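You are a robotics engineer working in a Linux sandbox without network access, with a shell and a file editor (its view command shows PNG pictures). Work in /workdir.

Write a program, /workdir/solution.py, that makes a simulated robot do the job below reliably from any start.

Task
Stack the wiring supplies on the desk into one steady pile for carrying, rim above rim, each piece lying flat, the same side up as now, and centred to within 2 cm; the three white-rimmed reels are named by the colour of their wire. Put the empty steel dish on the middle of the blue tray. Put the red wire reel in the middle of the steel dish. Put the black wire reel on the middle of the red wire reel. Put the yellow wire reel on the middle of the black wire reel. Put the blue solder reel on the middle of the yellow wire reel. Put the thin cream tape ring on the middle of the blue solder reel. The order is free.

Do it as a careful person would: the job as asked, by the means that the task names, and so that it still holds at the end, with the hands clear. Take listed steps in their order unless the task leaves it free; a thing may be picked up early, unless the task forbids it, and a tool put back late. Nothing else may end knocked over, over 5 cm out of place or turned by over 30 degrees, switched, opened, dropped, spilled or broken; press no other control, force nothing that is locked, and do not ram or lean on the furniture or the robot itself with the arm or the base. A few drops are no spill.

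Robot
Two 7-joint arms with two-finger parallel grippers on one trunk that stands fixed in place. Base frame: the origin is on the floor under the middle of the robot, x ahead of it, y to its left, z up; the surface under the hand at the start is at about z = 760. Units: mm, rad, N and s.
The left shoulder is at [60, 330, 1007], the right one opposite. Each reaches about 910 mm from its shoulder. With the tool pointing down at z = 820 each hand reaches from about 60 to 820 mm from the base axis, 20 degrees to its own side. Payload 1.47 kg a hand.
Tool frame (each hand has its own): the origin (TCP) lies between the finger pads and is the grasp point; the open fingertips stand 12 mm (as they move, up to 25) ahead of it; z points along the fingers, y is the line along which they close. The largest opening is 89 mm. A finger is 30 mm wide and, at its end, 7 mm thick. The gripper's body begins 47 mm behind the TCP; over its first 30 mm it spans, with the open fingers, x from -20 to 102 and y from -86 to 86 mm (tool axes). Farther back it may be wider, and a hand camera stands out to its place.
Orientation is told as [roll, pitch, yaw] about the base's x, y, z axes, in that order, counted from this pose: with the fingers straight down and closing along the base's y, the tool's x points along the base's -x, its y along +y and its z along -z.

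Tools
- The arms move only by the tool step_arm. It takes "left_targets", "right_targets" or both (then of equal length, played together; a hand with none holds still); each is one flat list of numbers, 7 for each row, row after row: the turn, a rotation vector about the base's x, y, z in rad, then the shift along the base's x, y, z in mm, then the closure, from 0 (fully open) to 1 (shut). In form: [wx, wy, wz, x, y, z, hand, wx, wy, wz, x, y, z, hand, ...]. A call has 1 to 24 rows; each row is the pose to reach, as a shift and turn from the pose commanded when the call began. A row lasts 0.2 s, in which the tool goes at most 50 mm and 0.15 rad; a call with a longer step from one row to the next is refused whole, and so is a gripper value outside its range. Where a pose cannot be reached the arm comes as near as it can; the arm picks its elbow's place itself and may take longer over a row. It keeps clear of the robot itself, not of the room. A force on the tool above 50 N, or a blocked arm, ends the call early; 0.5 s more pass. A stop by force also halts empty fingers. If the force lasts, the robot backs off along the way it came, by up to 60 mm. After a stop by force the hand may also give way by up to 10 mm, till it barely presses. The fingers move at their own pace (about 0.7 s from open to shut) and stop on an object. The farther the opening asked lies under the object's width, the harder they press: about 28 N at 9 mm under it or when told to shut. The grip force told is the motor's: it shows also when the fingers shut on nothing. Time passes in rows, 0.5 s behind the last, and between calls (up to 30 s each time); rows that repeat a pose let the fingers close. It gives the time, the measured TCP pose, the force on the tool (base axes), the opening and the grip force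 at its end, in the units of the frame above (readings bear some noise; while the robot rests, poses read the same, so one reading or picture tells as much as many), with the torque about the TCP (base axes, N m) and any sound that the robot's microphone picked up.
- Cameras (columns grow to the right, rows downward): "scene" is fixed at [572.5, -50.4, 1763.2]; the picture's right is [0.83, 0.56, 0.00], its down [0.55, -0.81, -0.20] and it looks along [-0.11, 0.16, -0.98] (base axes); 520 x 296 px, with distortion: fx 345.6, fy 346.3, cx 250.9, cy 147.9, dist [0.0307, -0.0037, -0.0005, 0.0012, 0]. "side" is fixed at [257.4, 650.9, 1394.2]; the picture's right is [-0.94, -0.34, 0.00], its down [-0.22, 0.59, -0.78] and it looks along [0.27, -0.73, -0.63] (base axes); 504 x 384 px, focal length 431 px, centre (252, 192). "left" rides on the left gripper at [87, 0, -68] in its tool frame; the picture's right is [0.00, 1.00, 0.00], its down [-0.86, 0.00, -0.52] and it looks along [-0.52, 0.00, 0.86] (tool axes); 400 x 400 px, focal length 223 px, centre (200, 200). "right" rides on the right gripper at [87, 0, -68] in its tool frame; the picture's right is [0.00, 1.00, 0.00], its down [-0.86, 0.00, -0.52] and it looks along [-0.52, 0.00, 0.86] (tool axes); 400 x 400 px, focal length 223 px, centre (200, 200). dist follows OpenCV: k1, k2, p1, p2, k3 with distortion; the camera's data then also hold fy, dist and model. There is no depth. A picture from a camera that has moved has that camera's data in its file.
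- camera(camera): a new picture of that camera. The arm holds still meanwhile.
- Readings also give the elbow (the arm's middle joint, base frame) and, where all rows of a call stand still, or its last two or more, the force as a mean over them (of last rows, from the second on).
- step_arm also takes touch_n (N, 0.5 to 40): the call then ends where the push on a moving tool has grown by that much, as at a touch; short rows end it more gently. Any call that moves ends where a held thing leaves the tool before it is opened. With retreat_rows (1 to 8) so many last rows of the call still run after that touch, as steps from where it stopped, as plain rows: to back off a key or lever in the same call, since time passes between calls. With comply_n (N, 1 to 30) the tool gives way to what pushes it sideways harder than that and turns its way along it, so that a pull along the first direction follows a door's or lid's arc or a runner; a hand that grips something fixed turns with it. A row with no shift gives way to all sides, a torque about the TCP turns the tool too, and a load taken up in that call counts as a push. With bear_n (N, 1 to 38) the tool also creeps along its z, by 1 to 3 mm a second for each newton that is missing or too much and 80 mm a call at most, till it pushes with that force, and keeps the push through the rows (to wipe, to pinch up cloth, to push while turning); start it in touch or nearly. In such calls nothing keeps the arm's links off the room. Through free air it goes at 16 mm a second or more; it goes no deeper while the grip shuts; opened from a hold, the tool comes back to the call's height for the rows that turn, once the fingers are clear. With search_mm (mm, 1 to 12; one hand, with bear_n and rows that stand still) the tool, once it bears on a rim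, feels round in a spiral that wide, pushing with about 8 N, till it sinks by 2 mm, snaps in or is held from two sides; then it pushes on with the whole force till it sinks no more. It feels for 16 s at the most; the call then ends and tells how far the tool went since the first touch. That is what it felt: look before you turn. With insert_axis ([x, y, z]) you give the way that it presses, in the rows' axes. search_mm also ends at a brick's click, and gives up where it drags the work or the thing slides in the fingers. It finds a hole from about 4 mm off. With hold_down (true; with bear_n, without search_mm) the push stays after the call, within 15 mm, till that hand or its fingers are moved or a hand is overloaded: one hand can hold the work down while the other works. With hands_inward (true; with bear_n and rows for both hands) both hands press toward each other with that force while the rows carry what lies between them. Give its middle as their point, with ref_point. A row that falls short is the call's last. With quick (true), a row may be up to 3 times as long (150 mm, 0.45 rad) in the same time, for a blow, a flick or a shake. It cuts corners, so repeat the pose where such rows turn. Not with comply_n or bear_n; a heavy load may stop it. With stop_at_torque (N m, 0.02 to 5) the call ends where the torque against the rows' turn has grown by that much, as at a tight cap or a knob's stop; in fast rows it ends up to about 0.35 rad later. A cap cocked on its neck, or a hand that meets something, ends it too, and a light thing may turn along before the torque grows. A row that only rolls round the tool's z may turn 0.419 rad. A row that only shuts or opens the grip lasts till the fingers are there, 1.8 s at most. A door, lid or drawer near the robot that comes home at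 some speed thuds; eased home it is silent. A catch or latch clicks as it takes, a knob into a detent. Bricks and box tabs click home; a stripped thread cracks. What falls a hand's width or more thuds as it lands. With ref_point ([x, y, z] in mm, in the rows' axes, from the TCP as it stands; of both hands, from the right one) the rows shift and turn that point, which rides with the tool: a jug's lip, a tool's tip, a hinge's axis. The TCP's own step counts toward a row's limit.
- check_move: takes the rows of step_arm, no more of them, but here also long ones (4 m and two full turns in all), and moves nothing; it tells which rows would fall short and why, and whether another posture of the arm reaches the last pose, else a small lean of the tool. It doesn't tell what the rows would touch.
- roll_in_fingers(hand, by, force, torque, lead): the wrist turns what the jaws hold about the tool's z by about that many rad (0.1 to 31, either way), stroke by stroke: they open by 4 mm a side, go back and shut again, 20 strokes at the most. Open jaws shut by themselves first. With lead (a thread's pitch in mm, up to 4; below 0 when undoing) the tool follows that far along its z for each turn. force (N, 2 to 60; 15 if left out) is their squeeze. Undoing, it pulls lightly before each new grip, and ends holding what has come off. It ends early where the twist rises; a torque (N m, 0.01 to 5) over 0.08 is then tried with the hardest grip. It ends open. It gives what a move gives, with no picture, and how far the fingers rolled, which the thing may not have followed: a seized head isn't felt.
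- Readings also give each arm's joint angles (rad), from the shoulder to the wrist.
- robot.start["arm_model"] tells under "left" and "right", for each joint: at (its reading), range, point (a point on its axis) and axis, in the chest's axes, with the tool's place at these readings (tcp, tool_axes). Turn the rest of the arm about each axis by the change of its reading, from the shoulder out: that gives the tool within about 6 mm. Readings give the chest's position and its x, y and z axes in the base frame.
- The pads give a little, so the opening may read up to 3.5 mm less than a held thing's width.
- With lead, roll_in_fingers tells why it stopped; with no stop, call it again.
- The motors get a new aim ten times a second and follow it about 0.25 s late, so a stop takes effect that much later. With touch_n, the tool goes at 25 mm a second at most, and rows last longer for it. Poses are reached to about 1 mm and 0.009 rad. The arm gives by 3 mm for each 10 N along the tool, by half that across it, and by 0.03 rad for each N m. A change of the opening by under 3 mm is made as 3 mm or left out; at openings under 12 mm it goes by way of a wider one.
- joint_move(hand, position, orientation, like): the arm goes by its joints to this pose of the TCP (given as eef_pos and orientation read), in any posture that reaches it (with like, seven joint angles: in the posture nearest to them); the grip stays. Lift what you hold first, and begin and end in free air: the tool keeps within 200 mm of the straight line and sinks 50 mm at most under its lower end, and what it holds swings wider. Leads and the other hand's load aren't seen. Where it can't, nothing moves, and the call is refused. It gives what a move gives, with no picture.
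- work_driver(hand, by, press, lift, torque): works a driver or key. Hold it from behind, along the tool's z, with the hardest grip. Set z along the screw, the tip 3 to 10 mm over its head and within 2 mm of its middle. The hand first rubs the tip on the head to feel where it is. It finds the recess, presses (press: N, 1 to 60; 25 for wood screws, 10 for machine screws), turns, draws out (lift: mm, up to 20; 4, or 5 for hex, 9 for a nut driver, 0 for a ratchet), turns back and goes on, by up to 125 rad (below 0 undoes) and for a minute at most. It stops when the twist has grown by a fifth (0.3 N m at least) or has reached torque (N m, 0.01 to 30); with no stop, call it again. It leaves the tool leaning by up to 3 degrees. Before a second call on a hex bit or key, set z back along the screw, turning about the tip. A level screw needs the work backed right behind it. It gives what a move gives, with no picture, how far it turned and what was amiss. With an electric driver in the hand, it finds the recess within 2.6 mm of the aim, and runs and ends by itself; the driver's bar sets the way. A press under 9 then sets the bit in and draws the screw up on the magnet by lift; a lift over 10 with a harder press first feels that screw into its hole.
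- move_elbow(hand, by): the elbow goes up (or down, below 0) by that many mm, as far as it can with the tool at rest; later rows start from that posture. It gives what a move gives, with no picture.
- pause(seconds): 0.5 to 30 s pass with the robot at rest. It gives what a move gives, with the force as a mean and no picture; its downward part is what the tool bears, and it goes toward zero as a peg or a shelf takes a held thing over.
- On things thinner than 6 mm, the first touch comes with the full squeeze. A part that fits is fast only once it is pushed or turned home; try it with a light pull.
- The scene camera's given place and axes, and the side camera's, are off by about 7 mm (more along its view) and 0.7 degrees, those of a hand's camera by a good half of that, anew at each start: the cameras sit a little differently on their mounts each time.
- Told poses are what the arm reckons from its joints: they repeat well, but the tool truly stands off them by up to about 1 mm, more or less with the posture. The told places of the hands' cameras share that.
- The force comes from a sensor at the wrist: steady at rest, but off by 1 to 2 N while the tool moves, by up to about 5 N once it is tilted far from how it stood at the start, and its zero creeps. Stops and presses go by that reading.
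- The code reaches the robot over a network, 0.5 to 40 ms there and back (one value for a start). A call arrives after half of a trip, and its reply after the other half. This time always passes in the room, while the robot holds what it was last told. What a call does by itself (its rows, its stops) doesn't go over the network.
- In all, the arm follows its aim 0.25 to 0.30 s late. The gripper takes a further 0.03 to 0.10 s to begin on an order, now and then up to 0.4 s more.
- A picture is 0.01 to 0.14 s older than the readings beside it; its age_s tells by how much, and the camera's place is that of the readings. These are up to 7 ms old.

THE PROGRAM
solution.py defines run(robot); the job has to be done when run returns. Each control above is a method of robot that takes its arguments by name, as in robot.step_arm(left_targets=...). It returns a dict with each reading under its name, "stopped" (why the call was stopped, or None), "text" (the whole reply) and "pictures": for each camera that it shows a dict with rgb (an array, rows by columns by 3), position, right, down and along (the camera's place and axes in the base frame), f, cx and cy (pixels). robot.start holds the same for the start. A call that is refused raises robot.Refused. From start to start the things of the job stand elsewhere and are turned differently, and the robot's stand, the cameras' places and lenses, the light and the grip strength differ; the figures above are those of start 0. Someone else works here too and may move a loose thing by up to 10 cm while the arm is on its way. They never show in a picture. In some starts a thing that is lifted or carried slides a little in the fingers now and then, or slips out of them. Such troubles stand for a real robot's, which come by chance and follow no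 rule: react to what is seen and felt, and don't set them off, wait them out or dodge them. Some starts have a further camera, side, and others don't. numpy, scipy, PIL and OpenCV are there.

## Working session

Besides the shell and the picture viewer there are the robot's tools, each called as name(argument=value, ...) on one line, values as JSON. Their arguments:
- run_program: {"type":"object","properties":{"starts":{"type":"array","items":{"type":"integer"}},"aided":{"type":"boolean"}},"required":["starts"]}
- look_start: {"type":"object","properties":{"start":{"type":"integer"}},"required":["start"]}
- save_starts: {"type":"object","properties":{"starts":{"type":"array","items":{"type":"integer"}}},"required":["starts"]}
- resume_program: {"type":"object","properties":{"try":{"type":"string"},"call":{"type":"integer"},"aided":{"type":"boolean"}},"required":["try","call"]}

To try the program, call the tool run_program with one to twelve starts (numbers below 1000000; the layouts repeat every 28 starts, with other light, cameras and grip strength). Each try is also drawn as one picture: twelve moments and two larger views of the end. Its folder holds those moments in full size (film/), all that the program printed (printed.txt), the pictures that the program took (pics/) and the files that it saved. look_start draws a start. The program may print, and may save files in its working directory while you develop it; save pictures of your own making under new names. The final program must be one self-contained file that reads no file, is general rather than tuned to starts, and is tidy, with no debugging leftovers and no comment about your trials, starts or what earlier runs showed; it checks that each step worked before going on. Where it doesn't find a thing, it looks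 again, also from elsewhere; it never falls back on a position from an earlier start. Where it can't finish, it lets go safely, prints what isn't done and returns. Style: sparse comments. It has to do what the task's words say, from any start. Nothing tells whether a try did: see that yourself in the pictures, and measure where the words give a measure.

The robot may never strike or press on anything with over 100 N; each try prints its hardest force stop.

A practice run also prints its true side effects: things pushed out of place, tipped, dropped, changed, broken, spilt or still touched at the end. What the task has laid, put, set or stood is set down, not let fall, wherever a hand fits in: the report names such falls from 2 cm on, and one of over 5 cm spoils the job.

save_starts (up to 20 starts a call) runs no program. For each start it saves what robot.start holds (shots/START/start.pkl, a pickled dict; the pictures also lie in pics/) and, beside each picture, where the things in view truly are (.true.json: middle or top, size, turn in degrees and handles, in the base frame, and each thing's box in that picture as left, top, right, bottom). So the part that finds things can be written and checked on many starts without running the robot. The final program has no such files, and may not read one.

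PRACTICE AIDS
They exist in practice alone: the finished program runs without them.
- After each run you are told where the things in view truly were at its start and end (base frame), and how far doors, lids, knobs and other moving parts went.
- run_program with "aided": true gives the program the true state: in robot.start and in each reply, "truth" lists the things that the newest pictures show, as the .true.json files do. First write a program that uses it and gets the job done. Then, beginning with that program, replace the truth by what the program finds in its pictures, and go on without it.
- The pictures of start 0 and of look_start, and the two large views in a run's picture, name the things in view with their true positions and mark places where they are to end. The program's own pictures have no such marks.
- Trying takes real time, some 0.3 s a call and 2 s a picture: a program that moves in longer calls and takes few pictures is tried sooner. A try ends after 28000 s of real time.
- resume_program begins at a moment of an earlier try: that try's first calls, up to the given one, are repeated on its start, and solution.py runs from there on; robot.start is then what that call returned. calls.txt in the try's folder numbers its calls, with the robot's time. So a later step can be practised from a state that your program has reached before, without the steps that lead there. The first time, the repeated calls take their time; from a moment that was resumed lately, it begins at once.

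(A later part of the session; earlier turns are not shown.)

```bash
cd /workdir; mkdir -p dev; cat > dev/summ.py <<'E'
import json,pickle,glob,sys,os
import numpy as np
for s in sorted(int(d) for d in os.listdir('shots')):
    st=pickle.load(open(f'shots/{s}/start.pkl','rb'))
    T={}
    for f in glob.glob(f'shots/{s}/pics/*.true.json'):
        for t in json.load(open(f))['things']:
            T[(t['name'],tuple(t['centre']))]=t
    print('==',s,list(st['pictures']),st['left_eef_pos'],st['right_eef_pos'],st['left_orientation'],st['right_orientation'],st['chest position'], st['pictures']['scene']['position'], st['pictures']['scene']['rgb'].shape)
    for (n,c),t in T.items():
        if n in('steel dish','parts tray','wire reel','solder reel','tape roll'):
            print('   ',n,c,t['size'],t['yaw'],t['tilt'],t['foot_top_z'])
    print('    others:',sorted(set(n for n,c in T)-{'steel dish','parts tray','wire reel','solder reel','tape roll'}))
E
python3 dev/summ.py
```

```text
== 0 ['scene', 'right', 'left', 'side'] [423.3, 186.8, 1063.2] [504.0, -232.9, 969.8] [0.0, 0.0, 0.0] [0.0, 0.0, 0.002] [-0.1, 0.0, 1007.0] [ 572.5  -50.4 1763.2] (296, 520, 3)
    steel dish (408.0, 169.0, 776.0) [82.0, 80.0, 32.0] -32.0 0 [760.0, 792.0]
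    parts tray (490.0, -20.0, 770.0) [130.0, 90.0, 20.0] 90.0 0 [760.0, 780.0]
    wire reel (608.0, 42.0, 776.0) [64.0, 64.0, 32.0] 145.0 0 [760.0, 792.0]
    wire reel (494.0, -149.0, 776.0) [64.0, 64.0, 32.0] 57.0 0 [760.0, 792.0]
    wire reel (652.0, -72.0, 776.0) [64.0, 64.0, 32.0] -37.0 0 [760.0, 792.0]
    solder reel (319.0, -18.0, 773.0) [54.0, 54.0, 26.0] -108.0 0 [760.0, 786.0]
    tape roll (827.0, 124.0, 762.0) [33.0, 33.0, 5.0] 13.0 0 [760.0, 765.0]
    others: ['charging lead', 'charging lead plug', 'lens film card', 'lens protector pack', 'microfibre cloth', 'screen wipe']
== 1 ['scene', 'right', 'left', 'side'] [440.1, 143.1, 988.2] [433.1, -162.6, 1022.5] [0.0, 0.0, 0.0] [0.0, 0.0, 0.0] [-0.1, 0.2, 1006.8] [ 337.1 -362.4 2118.2] (296, 520, 3)
    steel dish (403.0, 223.0, 776.0) [82.0, 80.0, 32.0] 172.0 0 [760.0, 792.0]
    parts tray (363.0, -223.0, 770.0) [130.0, 90.0, 20.0] 67.0 0 [760.0, 780.0]
    wire reel (604.0, -1.0, 776.0) [64.0, 64.0, 32.0] -167.0 0 [760.0, 792.0]
    wire reel (510.0, -190.0, 776.0) [64.0, 64.0, 32.0] 90.0 0 [760.0, 792.0]
    wire reel (597.0, -160.0, 776.0) [64.0, 64.0, 32.0] -91.0 0 [760.0, 792.0]
    solder reel (337.0, -48.0, 773.0) [54.0, 54.0, 26.0] -1.0 0 [760.0, 786.0]
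    tape roll (837.0, 282.0, 762.0) [33.0, 33.0, 5.0] -17.0 0 [760.0, 765.0]
    others: ['charging lead', 'charging lead plug', 'lens film card', 'lens protector pack', 'screen protector sleeve', 'screen wipe', 'suction cup']
== 2 ['scene', 'right', 'left', 'side'] [437.5, 152.2, 1059.8] [512.8, -299.0, 986.1] [0.0, 0.002, 0.002] [0.0, 0.0, 0.002] [0.0, -0.1, 1006.9] [ 470.8 -150.1 1807.1] (296, 520, 3)
    steel dish (286.0, 186.0, 776.0) [82.0, 80.0, 32.0] 108.0 0 [760.0, 792.0]
    parts tray (287.0, -195.0, 770.0) [130.0, 90.0, 20.0] 175.0 0 [760.0, 780.0]
    wire reel (554.0, -3.0, 776.0) [64.0, 64.0, 32.0] -133.0 0 [760.0, 792.0]
    wire reel (445.0, -219.0, 776.0) [64.0, 64.0, 32.0] -179.0 0 [760.0, 792.0]
    wire reel (554.0, -112.0, 776.0) [64.0, 64.0, 32.0] -132.0 0 [760.0, 792.0]
    solder reel (268.0, -23.0, 773.0) [54.0, 54.0, 26.0] 162.0 0 [760.0, 786.0]
    tape roll (743.0, 67.0, 762.0) [33.0, 33.0, 5.0] -148.0 0 [760.0, 765.0]
    others: ['charging lead', 'charging lead plug', 'data lead', 'lens protector pack', 'microfibre cloth', 'screen wipe']
== 3 ['scene', 'right', 'left', 'side'] [431.7, 167.0, 1059.1] [484.3, -274.6, 1011.0] [0.0, 0.0, 0.0] [0.002, -0.002, 0.0] [0.0, -0.1, 1007.0] [ 341.1 -187.2 1687.9] (296, 520, 3)
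    steel dish (473.0, 198.0, 776.0) [82.0, 80.0, 32.0] -65.0 0 [760.0, 792.0]
    parts tray (440.0, -20.0, 770.0) [130.0, 90.0, 20.0] 90.0 0 [760.0, 780.0]
    wire reel (540.0, -30.0, 776.0) [64.0, 64.0, 32.0] 102.0 0 [760.0, 792.0]
    wire reel (424.0, -192.0, 776.0) [64.0, 64.0, 32.0] -130.0 0 [760.0, 792.0]
    wire reel (607.0, -128.0, 776.0) [64.0, 64.0, 32.0] 169.0 0 [760.0, 792.0]
    solder reel (324.0, -62.0, 773.0) [54.0, 54.0, 26.0] -170.0 0 [760.0, 786.0]
    tape roll (748.0, 63.0, 762.0) [33.0, 33.0, 5.0] -80.0 0 [760.0, 765.0]
    others: ['charging lead', 'charging lead plug', 'lens film card', 'lens protector pack', 'microfibre cloth', 'screen wipe']
== 4 ['scene', 'right', 'left', 'side'] [381.6, 88.8, 1057.0] [415.5, -203.3, 1056.0] [0.0, 0.0, 0.002] [-0.002, 0.0, 0.002] [0.1, -0.1, 1006.9] [ 717.1  -52.1 1683.4] (296, 520, 3)
    steel dish (407.0, 152.0, 776.0) [82.0, 80.0, 32.0] 145.0 0 [760.0, 792.0]
    parts tray (440.0, -20.0, 770.0) [130.0, 90.0, 20.0] 90.0 0 [760.0, 780.0]
    wire reel (573.0, -31.0, 776.0) [64.0, 64.0, 32.0] -169.0 0 [760.0, 792.0]
    wire reel (336.0, -196.0, 776.0) [64.0, 64.0, 32.0] 135.0 0 [760.0, 792.0]
    wire reel (560.0, -130.0, 776.0) [64.0, 64.0, 32.0] 90.0 0 [760.0, 792.0]
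    solder reel (315.0, -3.0, 773.0) [54.0, 54.0, 26.0] -15.0 0 [760.0, 786.0]
    tape roll (723.0, 10.0, 762.0) [33.0, 33.0, 5.0] 13.0 0 [760.0, 765.0]
    others: ['charging lead', 'charging lead plug', 'lens protector pack', 'microfibre cloth', 'screen wipe', 'suction cup']
== 5 ['scene', 'right', 'left', 'side'] [430.1, 171.2, 1034.9] [434.9, -158.3, 1037.7] [0.0, 0.0, 0.0] [0.0, 0.0, 0.002] [-0.1, 0.1, 1007.1] [ 273.4   50.  1743. ] (296, 520, 3)
    steel dish (296.0, 144.0, 776.0) [82.0, 80.0, 32.0] -125.0 0 [760.0, 792.0]
    parts tray (410.0, -72.0, 770.0) [130.0, 90.0, 20.0] -4.0 0 [760.0, 780.0]
    wire reel (570.0, 0.0, 776.0) [64.0, 64.0, 32.0] 90.0 0 [760.0, 792.0]
    wire reel (384.0, -199.0, 776.0) [64.0, 64.0, 32.0] 71.0 0 [760.0, 792.0]
    wire reel (571.0, -111.0, 776.0) [64.0, 64.0, 32.0] -17.0 0 [760.0, 792.0]
    solder reel (289.0, 14.0, 773.0) [54.0, 54.0, 26.0] 115.0 0 [760.0, 786.0]
    tape roll (598.0, 208.0, 762.0) [33.0, 33.0, 5.0] 134.0 0 [760.0, 765.0]
    others: ['camera glass sleeve', 'charging lead', 'charging lead plug', 'lens film card', 'lens protector pack', 'screen protector sleeve', 'screen wipe']
== 6 ['scene', 'right', 'left', 'side'] [431.4, 167.2, 1032.1] [388.0, -252.5, 1055.4] [0.0, 0.0, 0.0] [0.0, 0.0, 0.0] [0.1, 0.1, 1007.0] [ 669.4 -220.3 1670.7] (296, 520, 3)
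    steel dish (460.0, 220.0, 776.0) [82.0, 80.0, 32.0] 42.0 0 [760.0, 792.0]
    parts tray (401.0, -198.0, 770.0) [130.0, 90.0, 20.0] -1.0 0 [760.0, 780.0]
    wire reel (683.0, -69.0, 776.0) [64.0, 64.0, 32.0] -131.0 0 [760.0, 792.0]
    wire reel (556.0, -182.0, 776.0) [64.0, 64.0, 32.0] -15.0 0 [760.0, 792.0]
    wire reel (653.0, -167.0, 776.0) [64.0, 64.0, 32.0] 106.0 0 [760.0, 792.0]
    solder reel (358.0, 17.0, 773.0) [54.0, 54.0, 26.0] 115.0 0 [760.0, 786.0]
    tape roll (546.0, 42.0, 762.0) [33.0, 33.0, 5.0] -160.0 0 [760.0, 765.0]
    others: ['charging lead', 'charging lead plug', 'lens film card', 'lens protector pack', 'microfibre cloth', 'screen protector sleeve', 'screen wipe']
== 7 ['scene', 'right', 'left', 'side'] [434.4, 160.1, 992.5] [476.9, -250.4, 1017.5] [0.0, 0.0, 0.0] [0.0, 0.0, 0.0] [-0.0, -0.0, 1007.0] [ 200.8  -75.4 1726.2] (296, 520, 3)
    steel dish (345.0, 237.0, 776.0) [82.0, 80.0, 32.0] 14.0 0 [760.0, 792.0]
    parts tray (284.0, -139.0, 770.0) [130.0, 90.0, 20.0] 131.0 0 [760.0, 780.0]
    wire reel (549.0, -23.0, 776.0) [64.0, 64.0, 32.0] -98.0 0 [760.0, 792.0]
    wire reel (460.0, -190.0, 776.0) [64.0, 64.0, 32.0] 90.0 0 [760.0, 792.0]
    wire reel (600.0, -167.0, 776.0) [64.0, 64.0, 32.0] 128.0 0 [760.0, 792.0]
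    solder reel (262.0, -9.0, 773.0) [54.0, 54.0, 26.0] -59.0 0 [760.0, 786.0]
    tape roll (490.0, 99.0, 762.0) [33.0, 33.0, 5.0] -39.0 0 [760.0, 765.0]
    others: ['charging lead', 'charging lead plug', 'lens film card', 'lens protector pack', 'microfibre cloth', 'screen wipe']
== 8 ['scene', 'right', 'left', 'side'] [444.8, 127.6, 981.6] [441.4, -260.8, 997.5] [0.0, 0.0, 0.0] [-0.002, 0.002, 0.0] [0.1, -0.0, 1007.0] [ 209.3   -5.4 1744.8] (296, 520, 3)
    steel dish (317.0, 195.0, 776.0) [82.0, 80.0, 32.0] 121.0 0 [760.0, 792.0]
    parts tray (311.0, -182.0, 770.0) [130.0, 90.0, 20.0] -104.0 0 [760.0, 780.0]
    wire reel (570.0, 0.0, 776.0) [64.0, 64.0, 32.0] 90.0 0 [760.0, 792.0]
    wire reel (423.0, -217.0, 776.0) [64.0, 64.0, 32.0] -96.0 0 [760.0, 792.0]
    wire reel (571.0, -168.0, 776.0) [64.0, 64.0, 32.0] -128.0 0 [760.0, 792.0]
    solder reel (279.0, -13.0, 773.0) [54.0, 54.0, 26.0] 163.0 0 [760.0, 786.0]
    tape roll (654.0, 21.0, 762.0) [33.0, 33.0, 5.0] -164.0 0 [760.0, 765.0]
    others: ['charging lead', 'charging lead plug', 'lens protector pack', 'microfibre cloth', 'phone charger', 'screen wipe', 'suction cup']
== 9 ['scene', 'right', 'left', 'side'] [459.7, 201.8, 981.1] [419.4, -194.5, 1072.4] [0.0, 0.0, 0.002] [-0.002, 0.0, 0.002] [0.0, -0.0, 1007.1] [ 280.6  -14.5 1699.2] (296, 520, 3)
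    steel dish (422.0, 212.0, 776.0) [82.0, 80.0, 32.0] 87.0 0 [760.0, 792.0]
    parts tray (330.0, -190.0, 770.0) [130.0, 90.0, 20.0] 163.0 0 [760.0, 780.0]
    wire reel (588.0, 31.0, 776.0) [64.0, 64.0, 32.0] -148.0 0 [760.0, 792.0]
    wire reel (491.0, -137.0, 776.0) [64.0, 64.0, 32.0] -65.0 0 [760.0, 792.0]
    wire reel (606.0, -102.0, 776.0) [64.0, 64.0, 32.0] 128.0 0 [760.0, 792.0]
    solder reel (283.0, -6.0, 773.0) [54.0, 54.0, 26.0] -160.0 0 [760.0, 786.0]
    tape roll (438.0, 54.0, 762.0) [33.0, 33.0, 5.0] 123.0 0 [760.0, 765.0]
    others: ['camera glass sleeve', 'charging lead', 'charging lead plug', 'lens film card', 'lens protector pack', 'screen protector sleeve', 'screen wipe']
== 10 ['scene', 'right', 'left', 'side'] [440.9, 139.7, 986.9] [425.5, -182.5, 1052.5] [0.0, 0.002, 0.0] [-0.001, -0.002, 0.0] [0.1, 0.1, 1006.8] [ 658.6   47.3 1657.3] (296, 520, 3)
    steel dish (469.0, 208.0, 776.0) [82.0, 80.0, 32.0] -116.0 0 [760.0, 792.0]
    parts tray (414.0, 57.0, 770.0) [130.0, 90.0, 20.0] -117.0 0 [760.0, 780.0]
    wire reel (570.0, 0.0, 776.0) [64.0, 64.0, 32.0] 90.0 0 [760.0, 792.0]
    wire reel (405.0, -185.0, 776.0) [64.0, 64.0, 32.0] -15.0 0 [760.0, 792.0]
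    wire reel (605.0, -137.0, 776.0) [64.0, 64.0, 32.0] -5.0 0 [760.0, 792.0]
    solder reel (243.0, -1.0, 773.0) [54.0, 54.0, 26.0] 88.0 0 [760.0, 786.0]
    tape roll (538.0, 70.0, 762.0) [33.0, 33.0, 5.0] 120.0 0 [760.0, 765.0]
    others: ['charging lead', 'charging lead plug', 'lens film card', 'lens protector pack', 'phone charger', 'screen wipe', 'suction cup']
== 11 ['scene', 'right', 'left', 'side'] [430.2, 170.6, 1002.0] [421.0, -192.2, 1054.2] [0.0, 0.0, 0.001] [0.0, 0.0, 0.0] [0.2, -0.2, 1006.9] [ 658.   148.4 1779.1] (296, 520, 3)
    steel dish (474.0, 229.0, 776.0) [82.0, 80.0, 32.0] 60.0 0 [760.0, 792.0]
    parts tray (339.0, -75.0, 770.0) [130.0, 90.0, 20.0] 175.0 0 [760.0, 780.0]
    wire reel (620.0, 50.0, 776.0) [64.0, 64.0, 32.0] 90.0 0 [760.0, 792.0]
    wire reel (414.0, -213.0, 776.0) [64.0, 64.0, 32.0] 151.0 0 [760.0, 792.0]
    wire reel (618.0, -177.0, 776.0) [64.0, 64.0, 32.0] 17.0 0 [760.0, 792.0]
    solder reel (333.0, 39.0, 773.0) [54.0, 54.0, 26.0] -162.0 0 [760.0, 786.0]
    tape roll (828.0, 251.0, 762.0) [33.0, 33.0, 5.0] 131.0 0 [760.0, 765.0]
    others: ['charging lead', 'charging lead plug', 'lens film card', 'lens protector pack', 'microfibre cloth', 'screen wipe', 'suction cup']
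== 12 ['scene', 'right', 'left', 'side'] [477.8, 238.7, 989.7] [425.2, -183.7, 1044.2] [0.0, -0.002, 0.002] [0.0, -0.002, 0.0] [-0.0, -0.1, 1007.1] [ 556.1 -181.8 1682.6] (296, 520, 3)
    steel dish (351.0, 247.0, 776.0) [82.0, 80.0, 32.0] -87.0 0 [760.0, 792.0]
    parts tray (432.0, -21.0, 770.0) [130.0, 90.0, 20.0] 101.0 0 [760.0, 780.0]
    wire reel (571.0, 20.0, 776.0) [64.0, 64.0, 32.0] 137.0 0 [760.0, 792.0]
    wire reel (460.0, -140.0, 776.0) [64.0, 64.0, 32.0] 90.0 0 [760.0, 792.0]
    wire reel (634.0, -99.0, 776.0) [64.0, 64.0, 32.0] -165.0 0 [760.0, 792.0]
    solder reel (327.0, 44.0, 773.0) [54.0, 54.0, 26.0] 78.0 0 [760.0, 786.0]
    tape roll (594.0, 244.0, 762.0) [33.0, 33.0, 5.0] 112.0 0 [760.0, 765.0]
    others: ['camera glass sleeve', 'charging lead', 'charging lead plug', 'lens film card', 'lens protector pack', 'phone charger', 'screen wipe']
== 13 ['scene', 'right', 'left', 'side'] [444.0, 133.6, 1002.3] [425.8, -275.2, 1015.1] [0.0, 0.0, 0.002] [0.0, 0.0, 0.0] [-0.1, -0.1, 1006.8] [ 456.8   22.3 1714.9] (296, 520, 3)
    steel dish (321.0, 32.0, 776.0) [82.0, 80.0, 32.0] 6.0 0 [760.0, 792.0]
    parts tray (440.0, -70.0, 770.0) [130.0, 90.0, 20.0] 90.0 0 [760.0, 780.0]
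    wire reel (538.0, -61.0, 776.0) [64.0, 64.0, 32.0] -6.0 0 [760.0, 792.0]
    wire reel (463.0, -196.0, 776.0) [64.0, 64.0, 32.0] 149.0 0 [760.0, 792.0]
    wire reel (637.0, -173.0, 776.0) [64.0, 64.0, 32.0] 77.0 0 [760.0, 792.0]
    solder reel (341.0, -61.0, 773.0) [54.0, 54.0, 26.0] 80.0 0 [760.0, 786.0]
    tape roll (498.0, 67.0, 762.0) [33.0, 33.0, 5.0] 72.0 0 [760.0, 765.0]
    others: ['camera glass sleeve', 'charging lead', 'charging lead plug', 'lens film card', 'lens protector pack', 'microfibre cloth', 'screen wipe']
== 14 ['scene', 'right', 'left', 'side'] [456.0, 78.6, 1035.2] [403.8, -225.9, 1078.1] [0.0, 0.0, 0.0] [0.0, 0.0, 0.002] [-0.1, 0.0, 1007.0] [ 561.9   64.8 2096.8] (296, 520, 3)
    steel dish (448.0, 176.0, 776.0) [82.0, 80.0, 32.0] 79.0 0 [760.0, 792.0]
    parts tray (324.0, -233.0, 770.0) [130.0, 90.0, 20.0] 12.0 0 [760.0, 780.0]
    wire reel (606.0, -31.0, 776.0) [64.0, 64.0, 32.0] 109.0 0 [760.0, 792.0]
    wire reel (466.0, -262.0, 776.0) [64.0, 64.0, 32.0] -49.0 0 [760.0, 792.0]
    wire reel (687.0, -218.0, 776.0) [64.0, 64.0, 32.0] 127.0 0 [760.0, 792.0]
    solder reel (343.0, -66.0, 773.0) [54.0, 54.0, 26.0] 96.0 0 [760.0, 786.0]
    tape roll (492.0, 31.0, 762.0) [33.0, 33.0, 5.0] -38.0 0 [760.0, 765.0]
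    others: ['charging lead', 'charging lead plug', 'lens film card', 'lens protector pack', 'phone charger', 'screen wipe', 'suction cup']
== 15 ['scene', 'right', 'left', 'side'] [419.3, 195.8, 1029.4] [508.3, -227.6, 992.2] [0.0, 0.002, 0.002] [0.0, 0.0, 0.0] [0.1, -0.0, 1006.9] [ 799.6   75.5 1698.3] (296, 520, 3)
    steel dish (448.0, 225.0, 776.0) [82.0, 80.0, 32.0] 92.0 0 [760.0, 792.0]
    parts tray (329.0, -157.0, 770.0) [130.0, 90.0, 20.0] -55.0 0 [760.0, 780.0]
    wire reel (551.0, -33.0, 776.0) [64.0, 64.0, 32.0] -50.0 0 [760.0, 792.0]
    wire reel (471.0, -157.0, 776.0) [64.0, 64.0, 32.0] -103.0 0 [760.0, 792.0]
    wire reel (560.0, -130.0, 776.0) [64.0, 64.0, 32.0] 90.0 0 [760.0, 792.0]
    solder reel (301.0, -6.0, 773.0) [54.0, 54.0, 26.0] -143.0 0 [760.0, 786.0]
    tape roll (782.0, 87.0, 762.0) [33.0, 33.0, 5.0] -1.0 0 [760.0, 765.0]
    others: ['charging lead', 'charging lead plug', 'lens film card', 'lens protector pack', 'microfibre cloth', 'screen wipe']
== 16 ['scene', 'right', 'left', 'side'] [441.9, 138.0, 1012.7] [413.3, -209.0, 1070.9] [0.0, 0.0, 0.0] [-0.002, 0.0, 0.0] [-0.1, -0.0, 1006.8] [ 212.1   43.2 1777.1] (296, 520, 3)
    steel dish (308.0, 209.0, 776.0) [82.0, 80.0, 32.0] -166.0 0 [760.0, 792.0]
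    parts tray (490.0, -70.0, 770.0) [130.0, 90.0, 20.0] 90.0 0 [760.0, 780.0]
    wire reel (607.0, -77.0, 776.0) [64.0, 64.0, 32.0] 61.0 0 [760.0, 792.0]
    wire reel (451.0, -245.0, 776.0) [64.0, 64.0, 32.0] -116.0 0 [760.0, 792.0]
    wire reel (658.0, -228.0, 776.0) [64.0, 64.0, 32.0] -106.0 0 [760.0, 792.0]
    solder reel (344.0, -179.0, 773.0) [54.0, 54.0, 26.0] 152.0 0 [760.0, 786.0]
    tape roll (632.0, 143.0, 762.0) [33.0, 33.0, 5.0] 84.0 0 [760.0, 765.0]
    others: ['charging lead', 'charging lead plug', 'lens film card', 'lens protector pack', 'screen protector sleeve', 'screen wipe']
== 17 ['scene', 'right', 'left', 'side'] [570.5, 217.2, 986.5] [425.2, -182.3, 1045.9] [0.0, -0.002, 0.001] [0.0, 0.0, -0.002] [0.0, -0.0, 1007.1] [  98.3  101.3 1646. ] (296, 520, 3)
    steel dish (380.0, 139.0, 776.0) [82.0, 80.0, 32.0] -169.0 0 [760.0, 792.0]
< truncated lines 156-207 >
...'lens protector pack', 'screen protector sleeve', 'screen wipe']
== 23 ['scene', 'right', 'left', 'side'] [447.3, 118.9, 979.3] [396.8, -238.5, 1072.4] [0.002, 0.0, 0.0] [0.0, 0.0, 0.0] [-0.1, 0.2, 1006.9] [ 178.5 -279.4 2045.6] (296, 520, 3)
    steel dish (386.0, 153.0, 776.0) [82.0, 80.0, 32.0] 31.0 0 [760.0, 792.0]
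    parts tray (293.0, -177.0, 770.0) [130.0, 90.0, 20.0] -99.0 0 [760.0, 780.0]
    wire reel (561.0, 27.0, 776.0) [64.0, 64.0, 32.0] 26.0 0 [760.0, 792.0]
    wire reel (412.0, -180.0, 776.0) [64.0, 64.0, 32.0] 36.0 0 [760.0, 792.0]
    wire reel (595.0, -114.0, 776.0) [64.0, 64.0, 32.0] -108.0 0 [760.0, 792.0]
    solder reel (260.0, -5.0, 773.0) [54.0, 54.0, 26.0] -132.0 0 [760.0, 786.0]
    tape roll (759.0, 35.0, 762.0) [33.0, 33.0, 5.0] -149.0 0 [760.0, 765.0]
    others: ['charging lead', 'charging lead plug', 'lens film card', 'lens protector pack', 'phone charger', 'screen wipe', 'suction cup']
== 24 ['scene', 'right', 'left', 'side'] [470.6, 253.4, 1003.5] [581.6, -301.0, 996.4] [0.002, 0.0, 0.002] [0.0, 0.0, -0.002] [0.0, -0.0, 1007.2] [ 495.2  -10.4 1764.2] (296, 520, 3)
    steel dish (299.0, 219.0, 776.0) [82.0, 80.0, 32.0] -10.0 0 [760.0, 792.0]
    parts tray (435.0, 35.0, 770.0) [130.0, 90.0, 20.0] 13.0 0 [760.0, 780.0]
    wire reel (592.0, 30.0, 776.0) [64.0, 64.0, 32.0] 35.0 0 [760.0, 792.0]
    wire reel (445.0, -196.0, 776.0) [64.0, 64.0, 32.0] -58.0 0 [760.0, 792.0]
    wire reel (637.0, -75.0, 776.0) [64.0, 64.0, 32.0] -147.0 0 [760.0, 792.0]
    solder reel (310.0, -49.0, 773.0) [54.0, 54.0, 26.0] -1.0 0 [760.0, 786.0]
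    tape roll (426.0, 157.0, 762.0) [33.0, 33.0, 5.0] 23.0 0 [760.0, 765.0]
    others: ['charging lead', 'charging lead plug', 'data lead', 'data lead plug', 'lens protector pack', 'screen wipe']
== 25 ['scene', 'right', 'left', 'side'] [433.0, 163.6, 1068.4] [518.6, -307.5, 997.8] [0.0, 0.0, 0.0] [-0.004, 0.002, 0.0] [-0.1, -0.2, 1007.0] [8.273e+02 7.000e-01 1.749e+03] (296, 520, 3)
    steel dish (534.0, 134.0, 776.0) [82.0, 80.0, 32.0] 95.0 0 [760.0, 792.0]
    parts tray (490.0, -70.0, 770.0) [130.0, 90.0, 20.0] 90.0 0 [760.0, 780.0]
    wire reel (614.0, -15.0, 776.0) [64.0, 64.0, 32.0] -51.0 0 [760.0, 792.0]
    wire reel (424.0, -220.0, 776.0) [64.0, 64.0, 32.0] -162.0 0 [760.0, 792.0]
    wire reel (647.0, -154.0, 776.0) [64.0, 64.0, 32.0] -20.0 0 [760.0, 792.0]
    solder reel (392.0, -111.0, 773.0) [54.0, 54.0, 26.0] 167.0 0 [760.0, 786.0]
    tape roll (844.0, 192.0, 762.0) [33.0, 33.0, 5.0] -158.0 0 [760.0, 765.0]
    others: ['charging lead', 'charging lead plug', 'lens film card', 'microfibre cloth', 'screen protector sleeve', 'screen wipe']
== 26 ['scene', 'right', 'left', 'side'] [419.9, 194.5, 1066.9] [423.5, -186.6, 1028.9] [0.0, 0.0, 0.0] [0.0, 0.0, 0.0] [0.0, -0.0, 1006.9] [ 363.4  -59.6 1717.7] (296, 520, 3)
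    steel dish (417.0, 136.0, 776.0) [82.0, 80.0, 32.0] -126.0 0 [760.0, 792.0]
    parts tray (440.0, -20.0, 770.0) [130.0, 90.0, 20.0] 90.0 0 [760.0, 780.0]
    wire reel (560.0, -6.0, 776.0) [64.0, 64.0, 32.0] -130.0 0 [760.0, 792.0]
    wire reel (393.0, -185.0, 776.0) [64.0, 64.0, 32.0] 72.0 0 [760.0, 792.0]
    wire reel (598.0, -138.0, 776.0) [64.0, 64.0, 32.0] -4.0 0 [760.0, 792.0]
    solder reel (318.0, -38.0, 773.0) [54.0, 54.0, 26.0] 91.0 0 [760.0, 786.0]
    tape roll (727.0, 103.0, 762.0) [33.0, 33.0, 5.0] 22.0 0 [760.0, 765.0]
    others: ['charging lead', 'charging lead plug', 'lens film card', 'lens protector pack', 'microfibre cloth', 'screen protector sleeve', 'screen wipe']
== 27 ['scene', 'right', 'left', 'side'] [442.3, 136.5, 1001.1] [460.1, -292.1, 1029.5] [0.0, 0.0, 0.002] [0.0, 0.0, 0.0] [-0.1, 0.1, 1007.1] [ 459.3 -182.1 1765.8] (296, 520, 3)
    steel dish (279.0, 173.0, 776.0) [82.0, 80.0, 32.0] -167.0 0 [760.0, 792.0]
    parts tray (440.0, -70.0, 770.0) [130.0, 90.0, 20.0] 90.0 0 [760.0, 780.0]
    wire reel (570.0, -50.0, 776.0) [64.0, 64.0, 32.0] 90.0 0 [760.0, 792.0]
    wire reel (455.0, -203.0, 776.0) [64.0, 64.0, 32.0] 7.0 0 [760.0, 792.0]
    wire reel (637.0, -165.0, 776.0) [64.0, 64.0, 32.0] 114.0 0 [760.0, 792.0]
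    solder reel (337.0, -78.0, 773.0) [54.0, 54.0, 26.0] -120.0 0 [760.0, 786.0]
    tape roll (448.0, 28.0, 762.0) [33.0, 33.0, 5.0] -98.0 0 [760.0, 765.0]
    others: ['camera glass sleeve', 'charging lead', 'charging lead plug', 'lens film card', 'lens protector pack', 'screen protector sleeve', 'screen wipe']
== 28 ['scene', 'right', 'left', 'side'] [437.5, 151.3, 1040.7] [439.0, -146.9, 1011.0] [0.0, -0.002, 0.001] [0.0, 0.0, 0.0] [0.1, 0.0, 1007.1] [ 600.4  -82.7 1747.6] (296, 520, 3)
    steel dish (408.0, 169.0, 776.0) [82.0, 80.0, 32.0] -32.0 0 [760.0, 792.0]
    parts tray (490.0, -20.0, 770.0) [130.0, 90.0, 20.0] 90.0 0 [760.0, 780.0]
    wire reel (608.0, 42.0, 776.0) [64.0, 64.0, 32.0] 145.0 0 [760.0, 792.0]
    wire reel (494.0, -149.0, 776.0) [64.0, 64.0, 32.0] 57.0 0 [760.0, 792.0]
    wire reel (652.0, -72.0, 776.0) [64.0, 64.0, 32.0] -37.0 0 [760.0, 792.0]
    solder reel (319.0, -18.0, 773.0) [54.0, 54.0, 26.0] -108.0 0 [760.0, 786.0]
    tape roll (827.0, 124.0, 762.0) [33.0, 33.0, 5.0] 13.0 0 [760.0, 765.0]
    others: ['charging lead', 'charging lead plug', 'lens film card', 'lens protector pack', 'microfibre cloth', 'screen protector sleeve', 'screen wipe']
== 29 ['scene', 'right', 'left', 'side'] [430.4, 170.2, 1069.1] [425.3, -183.6, 1061.6] [0.0, 0.0, 0.002] [0.0, -0.002, 0.0] [-0.1, -0.1, 1007.0] [ 723.   287.7 1759.4] (296, 520, 3)
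    steel dish (403.0, 223.0, 776.0) [82.0, 80.0, 32.0] 172.0 0 [760.0, 792.0]
    parts tray (363.0, -223.0, 770.0) [130.0, 90.0, 20.0] 67.0 0 [760.0, 780.0]
    wire reel (604.0, -1.0, 776.0) [64.0, 64.0, 32.0] -167.0 0 [760.0, 792.0]
    wire reel (510.0, -190.0, 776.0) [64.0, 64.0, 32.0] 90.0 0 [760.0, 792.0]
    wire reel (597.0, -160.0, 776.0) [64.0, 64.0, 32.0] -91.0 0 [760.0, 792.0]
    solder reel (337.0, -48.0, 773.0) [54.0, 54.0, 26.0] -1.0 0 [760.0, 786.0]
    tape roll (837.0, 282.0, 762.0) [33.0, 33.0, 5.0] -17.0 0 [760.0, 765.0]
    others: ['charging lead', 'charging lead plug', 'lens film card', 'lens protector pack', 'microfibre cloth', 'screen protector sleeve', 'screen wipe']
== 30 ['scene', 'right', 'left', 'side'] [435.4, 157.4, 1070.0] [438.5, -269.8, 1034.3] [0.0, 0.0, 0.002] [0.0, 0.0, 0.0] [-0.0, -0.1, 1007.0] [  59.9 -113.3 1735.9] (296, 520, 3)
    steel dish (286.0, 186.0, 776.0) [82.0, 80.0, 32.0] 108.0 0 [760.0, 792.0]
    parts tray (287.0, -195.0, 770.0) [130.0, 90.0, 20.0] 175.0 0 [760.0, 780.0]
    wire reel (554.0, -3.0, 776.0) [64.0, 64.0, 32.0] -133.0 0 [760.0, 792.0]
    wire reel (445.0, -219.0, 776.0) [64.0, 64.0, 32.0] -179.0 0 [760.0, 792.0]
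    wire reel (554.0, -112.0, 776.0) [64.0, 64.0, 32.0] -132.0 0 [760.0, 792.0]
    solder reel (268.0, -23.0, 773.0) [54.0, 54.0, 26.0] 162.0 0 [760.0, 786.0]
    tape roll (743.0, 67.0, 762.0) [33.0, 33.0, 5.0] -148.0 0 [760.0, 765.0]
    others: ['charging lead', 'charging lead plug', 'lens film card', 'lens protector pack', 'microfibre cloth', 'screen wipe']
== 31 ['scene', 'right', 'left', 'side'] [604.5, 170.6, 974.9] [428.6, -175.7, 1072.1] [0.0, -0.002, 0.0] [0.0, 0.0, 0.0] [0.0, -0.0, 1006.9] [ 187.1   13.5 1675.3] (296, 520, 3)
    steel dish (473.0, 198.0, 776.0) [82.0, 80.0, 32.0] -65.0 0 [760.0, 792.0]
    parts tray (440.0, -20.0, 770.0) [130.0, 90.0, 20.0] 90.0 0 [760.0, 780.0]
    wire reel (540.0, -30.0, 776.0) [64.0, 64.0, 32.0] 102.0 0 [760.0, 792.0]
    wire reel (424.0, -192.0, 776.0) [64.0, 64.0, 32.0] -130.0 0 [760.0, 792.0]
    wire reel (607.0, -128.0, 776.0) [64.0, 64.0, 32.0] 169.0 0 [760.0, 792.0]
    solder reel (324.0, -62.0, 773.0) [54.0, 54.0, 26.0] -170.0 0 [760.0, 786.0]
    tape roll (748.0, 63.0, 762.0) [33.0, 33.0, 5.0] -80.0 0 [760.0, 765.0]
    others: ['camera glass sleeve', 'charging lead plug', 'lens protector pack', 'phone charger', 'screen wipe', 'suction cup', 'watch glass sleeve']
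== 32 ['scene', 'right', 'left', 'side'] [478.6, 111.8, 982.4] [414.2, -206.1, 1064.3] [0.0, 0.0, 0.002] [0.0, 0.0, 0.002] [0.1, 0.2, 1006.8] [ 275.4 -126.6 1722.7] (296, 520, 3)
    steel dish (407.0, 152.0, 776.0) [82.0, 80.0, 32.0] 145.0 0 [760.0, 792.0]
    parts tray (440.0, -20.0, 770.0) [130.0, 90.0, 20.0] 90.0 0 [760.0, 780.0]
    wire reel (573.0, -31.0, 776.0) [64.0, 64.0, 32.0] -169.0 0 [760.0, 792.0]
    wire reel (336.0, -196.0, 776.0) [64.0, 64.0, 32.0] 135.0 0 [760.0, 792.0]
    wire reel (560.0, -130.0, 776.0) [64.0, 64.0, 32.0] 90.0 0 [760.0, 792.0]
    solder reel (315.0, -3.0, 773.0) [54.0, 54.0, 26.0] -15.0 0 [760.0, 786.0]
    tape roll (723.0, 10.0, 762.0) [33.0, 33.0, 5.0] 13.0 0 [760.0, 765.0]
    others: ['camera glass sleeve', 'charging lead', 'charging lead plug', 'lens protector pack', 'phone charger', 'screen wipe', 'suction cup']
== 33 ['scene', 'right', 'left', 'side'] [440.5, 142.0, 1013.6] [401.3, -230.8, 1035.2] [0.0, 0.0, 0.0] [0.002, -0.002, 0.0] [0.1, -0.1, 1007.0] [ 362.5  -67.3 1744.1] (296, 520, 3)
    steel dish (296.0, 144.0, 776.0) [82.0, 80.0, 32.0] -125.0 0 [760.0, 792.0]
    parts tray (410.0, -72.0, 770.0) [130.0, 90.0, 20.0] -4.0 0 [760.0, 780.0]
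    wire reel (570.0, 0.0, 776.0) [64.0, 64.0, 32.0] 90.0 0 [760.0, 792.0]
    wire reel (384.0, -199.0, 776.0) [64.0, 64.0, 32.0] 71.0 0 [760.0, 792.0]
    wire reel (571.0, -111.0, 776.0) [64.0, 64.0, 32.0] -17.0 0 [760.0, 792.0]
    solder reel (289.0, 14.0, 773.0) [54.0, 54.0, 26.0] 115.0 0 [760.0, 786.0]
    tape roll (598.0, 208.0, 762.0) [33.0, 33.0, 5.0] 134.0 0 [760.0, 765.0]
    others: ['charging lead', 'charging lead plug', 'lens film card', 'lens protector pack', 'microfibre cloth', 'screen wipe', 'suction cup']
== 34 ['scene', 'right', 'left', 'side'] [433.7, 160.7, 1069.1] [419.9, -195.3, 1059.8] [0.0, 0.0, 0.002] [0.0, 0.0, 0.0] [-0.1, -0.0, 1007.0] [ 697.2  195.  1674.8] (296, 520, 3)
    steel dish (460.0, 220.0, 776.0) [82.0, 80.0, 32.0] 42.0 0 [760.0, 792.0]
    parts tray (401.0, -198.0, 770.0) [130.0, 90.0, 20.0] -1.0 0 [760.0, 780.0]
    wire reel (683.0, -69.0, 776.0) [64.0, 64.0, 32.0] -131.0 0 [760.0, 792.0]
    wire reel (556.0, -182.0, 776.0) [64.0, 64.0, 32.0] -15.0 0 [760.0, 792.0]
    wire reel (653.0, -167.0, 776.0) [64.0, 64.0, 32.0] 106.0 0 [760.0, 792.0]
    solder reel (358.0, 17.0, 773.0) [54.0, 54.0, 26.0] 115.0 0 [760.0, 786.0]
    tape roll (546.0, 42.0, 762.0) [33.0, 33.0, 5.0] -160.0 0 [760.0, 765.0]
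    others: ['charging lead', 'charging lead plug', 'lens film card', 'lens protector pack', 'microfibre cloth', 'screen protector sleeve', 'screen wipe']
== 35 ['scene', 'right', 'left', 'side'] [375.7, 111.7, 1066.9] [420.0, -195.9, 1012.5] [0.0, -0.002, 0.002] [-0.004, 0.0, -0.002] [0.1, -0.1, 1006.8] [ 686.4   14.8 1695.5] (296, 520, 3)
    steel dish (345.0, 237.0, 776.0) [82.0, 80.0, 32.0] 14.0 0 [760.0, 792.0]
    parts tray (284.0, -139.0, 770.0) [130.0, 90.0, 20.0] 131.0 0 [760.0, 780.0]
    wire reel (549.0, -23.0, 776.0) [64.0, 64.0, 32.0] -98.0 0 [760.0, 792.0]
    wire reel (460.0, -190.0, 776.0) [64.0, 64.0, 32.0] 90.0 0 [760.0, 792.0]
    wire reel (600.0, -167.0, 776.0) [64.0, 64.0, 32.0] 128.0 0 [760.0, 792.0]
    solder reel (262.0, -9.0, 773.0) [54.0, 54.0, 26.0] -59.0 0 [760.0, 786.0]
    tape roll (490.0, 99.0, 762.0) [33.0, 33.0, 5.0] -39.0 0 [760.0, 765.0]
    others: ['charging lead', 'charging lead plug', 'lens protector pack', 'microfibre cloth', 'screen wipe', 'suction cup']
== 36 ['scene', 'right', 'left', 'side'] [431.7, 166.4, 1013.8] [415.7, -288.5, 1048.7] [-0.002, 0.0, 0.0] [0.002, 0.0, -0.001] [0.1, -0.1, 1007.1] [ 406.4 -162.5 1758. ] (296, 520, 3)
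    steel dish (317.0, 195.0, 776.0) [82.0, 80.0, 32.0] 121.0 0 [760.0, 792.0]
    parts tray (311.0, -182.0, 770.0) [130.0, 90.0, 20.0] -104.0 0 [760.0, 780.0]
    wire reel (570.0, 0.0, 776.0) [64.0, 64.0, 32.0] 90.0 0 [760.0, 792.0]
    wire reel (423.0, -217.0, 776.0) [64.0, 64.0, 32.0] -96.0 0 [760.0, 792.0]
    wire reel (571.0, -168.0, 776.0) [64.0, 64.0, 32.0] -128.0 0 [760.0, 792.0]
    solder reel (279.0, -13.0, 773.0) [54.0, 54.0, 26.0] 163.0 0 [760.0, 786.0]
    tape roll (654.0, 21.0, 762.0) [33.0, 33.0, 5.0] -164.0 0 [760.0, 765.0]
    others: ['charging lead', 'charging lead plug', 'lens film card', 'lens protector pack', 'microfibre cloth', 'phone charger', 'screen wipe']
== 37 ['scene', 'right', 'left', 'side'] [417.3, 200.3, 1059.9] [401.8, -230.0, 1078.5] [0.002, 0.002, 0.002] [0.0, -0.003, 0.0] [0.0, 0.1, 1006.7] [ 315.   -38.8 1703.4] (296, 520, 3)
    steel dish (422.0, 212.0, 776.0) [82.0, 80.0, 32.0] 87.0 0 [760.0, 792.0]
    parts tray (330.0, -190.0, 770.0) [130.0, 90.0, 20.0] 163.0 0 [760.0, 780.0]
    wire reel (588.0, 31.0, 776.0) [64.0, 64.0, 32.0] -148.0 0 [760.0, 792.0]
    wire reel (491.0, -137.0, 776.0) [64.0, 64.0, 32.0] -65.0 0 [760.0, 792.0]
    wire reel (606.0, -102.0, 776.0) [64.0, 64.0, 32.0] 128.0 0 [760.0, 792.0]
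    solder reel (283.0, -6.0, 773.0) [54.0, 54.0, 26.0] -160.0 0 [760.0, 786.0]
    tape roll (438.0, 54.0, 762.0) [33.0, 33.0, 5.0] 123.0 0 [760.0, 765.0]
    others: ['charging lead', 'charging lead plug', 'lens film card', 'lens protector pack', 'microfibre cloth', 'screen protector sleeve', 'screen wipe']
== 38 ['scene', 'right', 'left', 'side'] [418.5, 197.2, 1015.9] [428.1, -176.1, 1039.6] [-0.003, 0.0, 0.004] [-0.002, -0.001, 0.002] [-0.1, -0.0, 1007.1] [ 647.  -158.7 1640.1] (296, 520, 3)
    steel dish (469.0, 208.0, 776.0) [82.0, 80.0, 32.0] -116.0 0 [760.0, 792.0]
    parts tray (414.0, 57.0, 770.0) [130.0, 90.0, 20.0] -117.0 0 [760.0, 780.0]
    wire reel (570.0, 0.0, 776.0) [64.0, 64.0, 32.0] 90.0 0 [760.0, 792.0]
    wire reel (405.0, -185.0, 776.0) [64.0, 64.0, 32.0] -15.0 0 [760.0, 792.0]
    wire reel (605.0, -137.0, 776.0) [64.0, 64.0, 32.0] -5.0 0 [760.0, 792.0]
    solder reel (243.0, -1.0, 773.0) [54.0, 54.0, 26.0] 88.0 0 [760.0, 786.0]
    tape roll (538.0, 70.0, 762.0) [33.0, 33.0, 5.0] 120.0 0 [760.0, 765.0]
    others: ['charging lead', 'charging lead plug', 'lens film card', 'lens protector pack', 'screen protector sleeve', 'screen wipe']
== 39 ['scene', 'right', 'left', 'side'] [485.5, 223.3, 995.3] [373.9, -118.1, 1071.5] [0.0, -0.002, 0.002] [-0.002, 0.002, 0.0] [0.0, -0.1, 1006.9] [ 712.2   -8.6 1778. ] (296, 520, 3)
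    steel dish (474.0, 229.0, 776.0) [82.0, 80.0, 32.0] 60.0 0 [760.0, 792.0]
    parts tray (339.0, -75.0, 770.0) [130.0, 90.0, 20.0] 175.0 0 [760.0, 780.0]
    wire reel (620.0, 50.0, 776.0) [64.0, 64.0, 32.0] 90.0 0 [760.0, 792.0]
    wire reel (414.0, -213.0, 776.0) [64.0, 64.0, 32.0] 151.0 0 [760.0, 792.0]
    wire reel (618.0, -177.0, 776.0) [64.0, 64.0, 32.0] 17.0 0 [760.0, 792.0]
    solder reel (333.0, 39.0, 773.0) [54.0, 54.0, 26.0] -162.0 0 [760.0, 786.0]
    tape roll (828.0, 251.0, 762.0) [33.0, 33.0, 5.0] 131.0 0 [760.0, 765.0]
    others: ['charging lead', 'charging lead plug', 'lens film card', 'lens protector pack', 'phone charger', 'screen protector sleeve', 'screen wipe']
```

```bash
cd /workdir; cat > dev/mont.py <<'E'
import pickle,sys,cv2,numpy as np
cam=sys.argv[1]; ss=[int(a) for a in sys.argv[4:]]; cols=int(sys.argv[2]); sc=float(sys.argv[3])
ims=[]
for s in ss:
    st=pickle.load(open(f'shots/{s}/start.pkl','rb'))
    im=cv2.resize(st['pictures'][cam]['rgb'][:,:,::-1].copy(),None,fx=sc,fy=sc,interpolation=cv2.INTER_CUBIC)
    cv2.putText(im,str(s),(5,20),0,0.7,(0,255,255),2)
    ims.append(im)
while len(ims)%cols: ims.append(ims[0]*0)
cv2.imwrite(f'dev/m_{cam}.png',np.vstack([np.hstack(ims[i:i+cols]) for i in range(0,len(ims),cols)]))
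E
python3 dev/mont.py scene 3 1.2 0 1 2 3 4 5 6 7 8 9 10 11; python3 dev/mont.py side 2 1.8 0 1 2 5;  python3 dev/mont.py left 4 1.1 0 1 2 3 4 5 6 7 8 9 10 11
```

```text
(no output)
```

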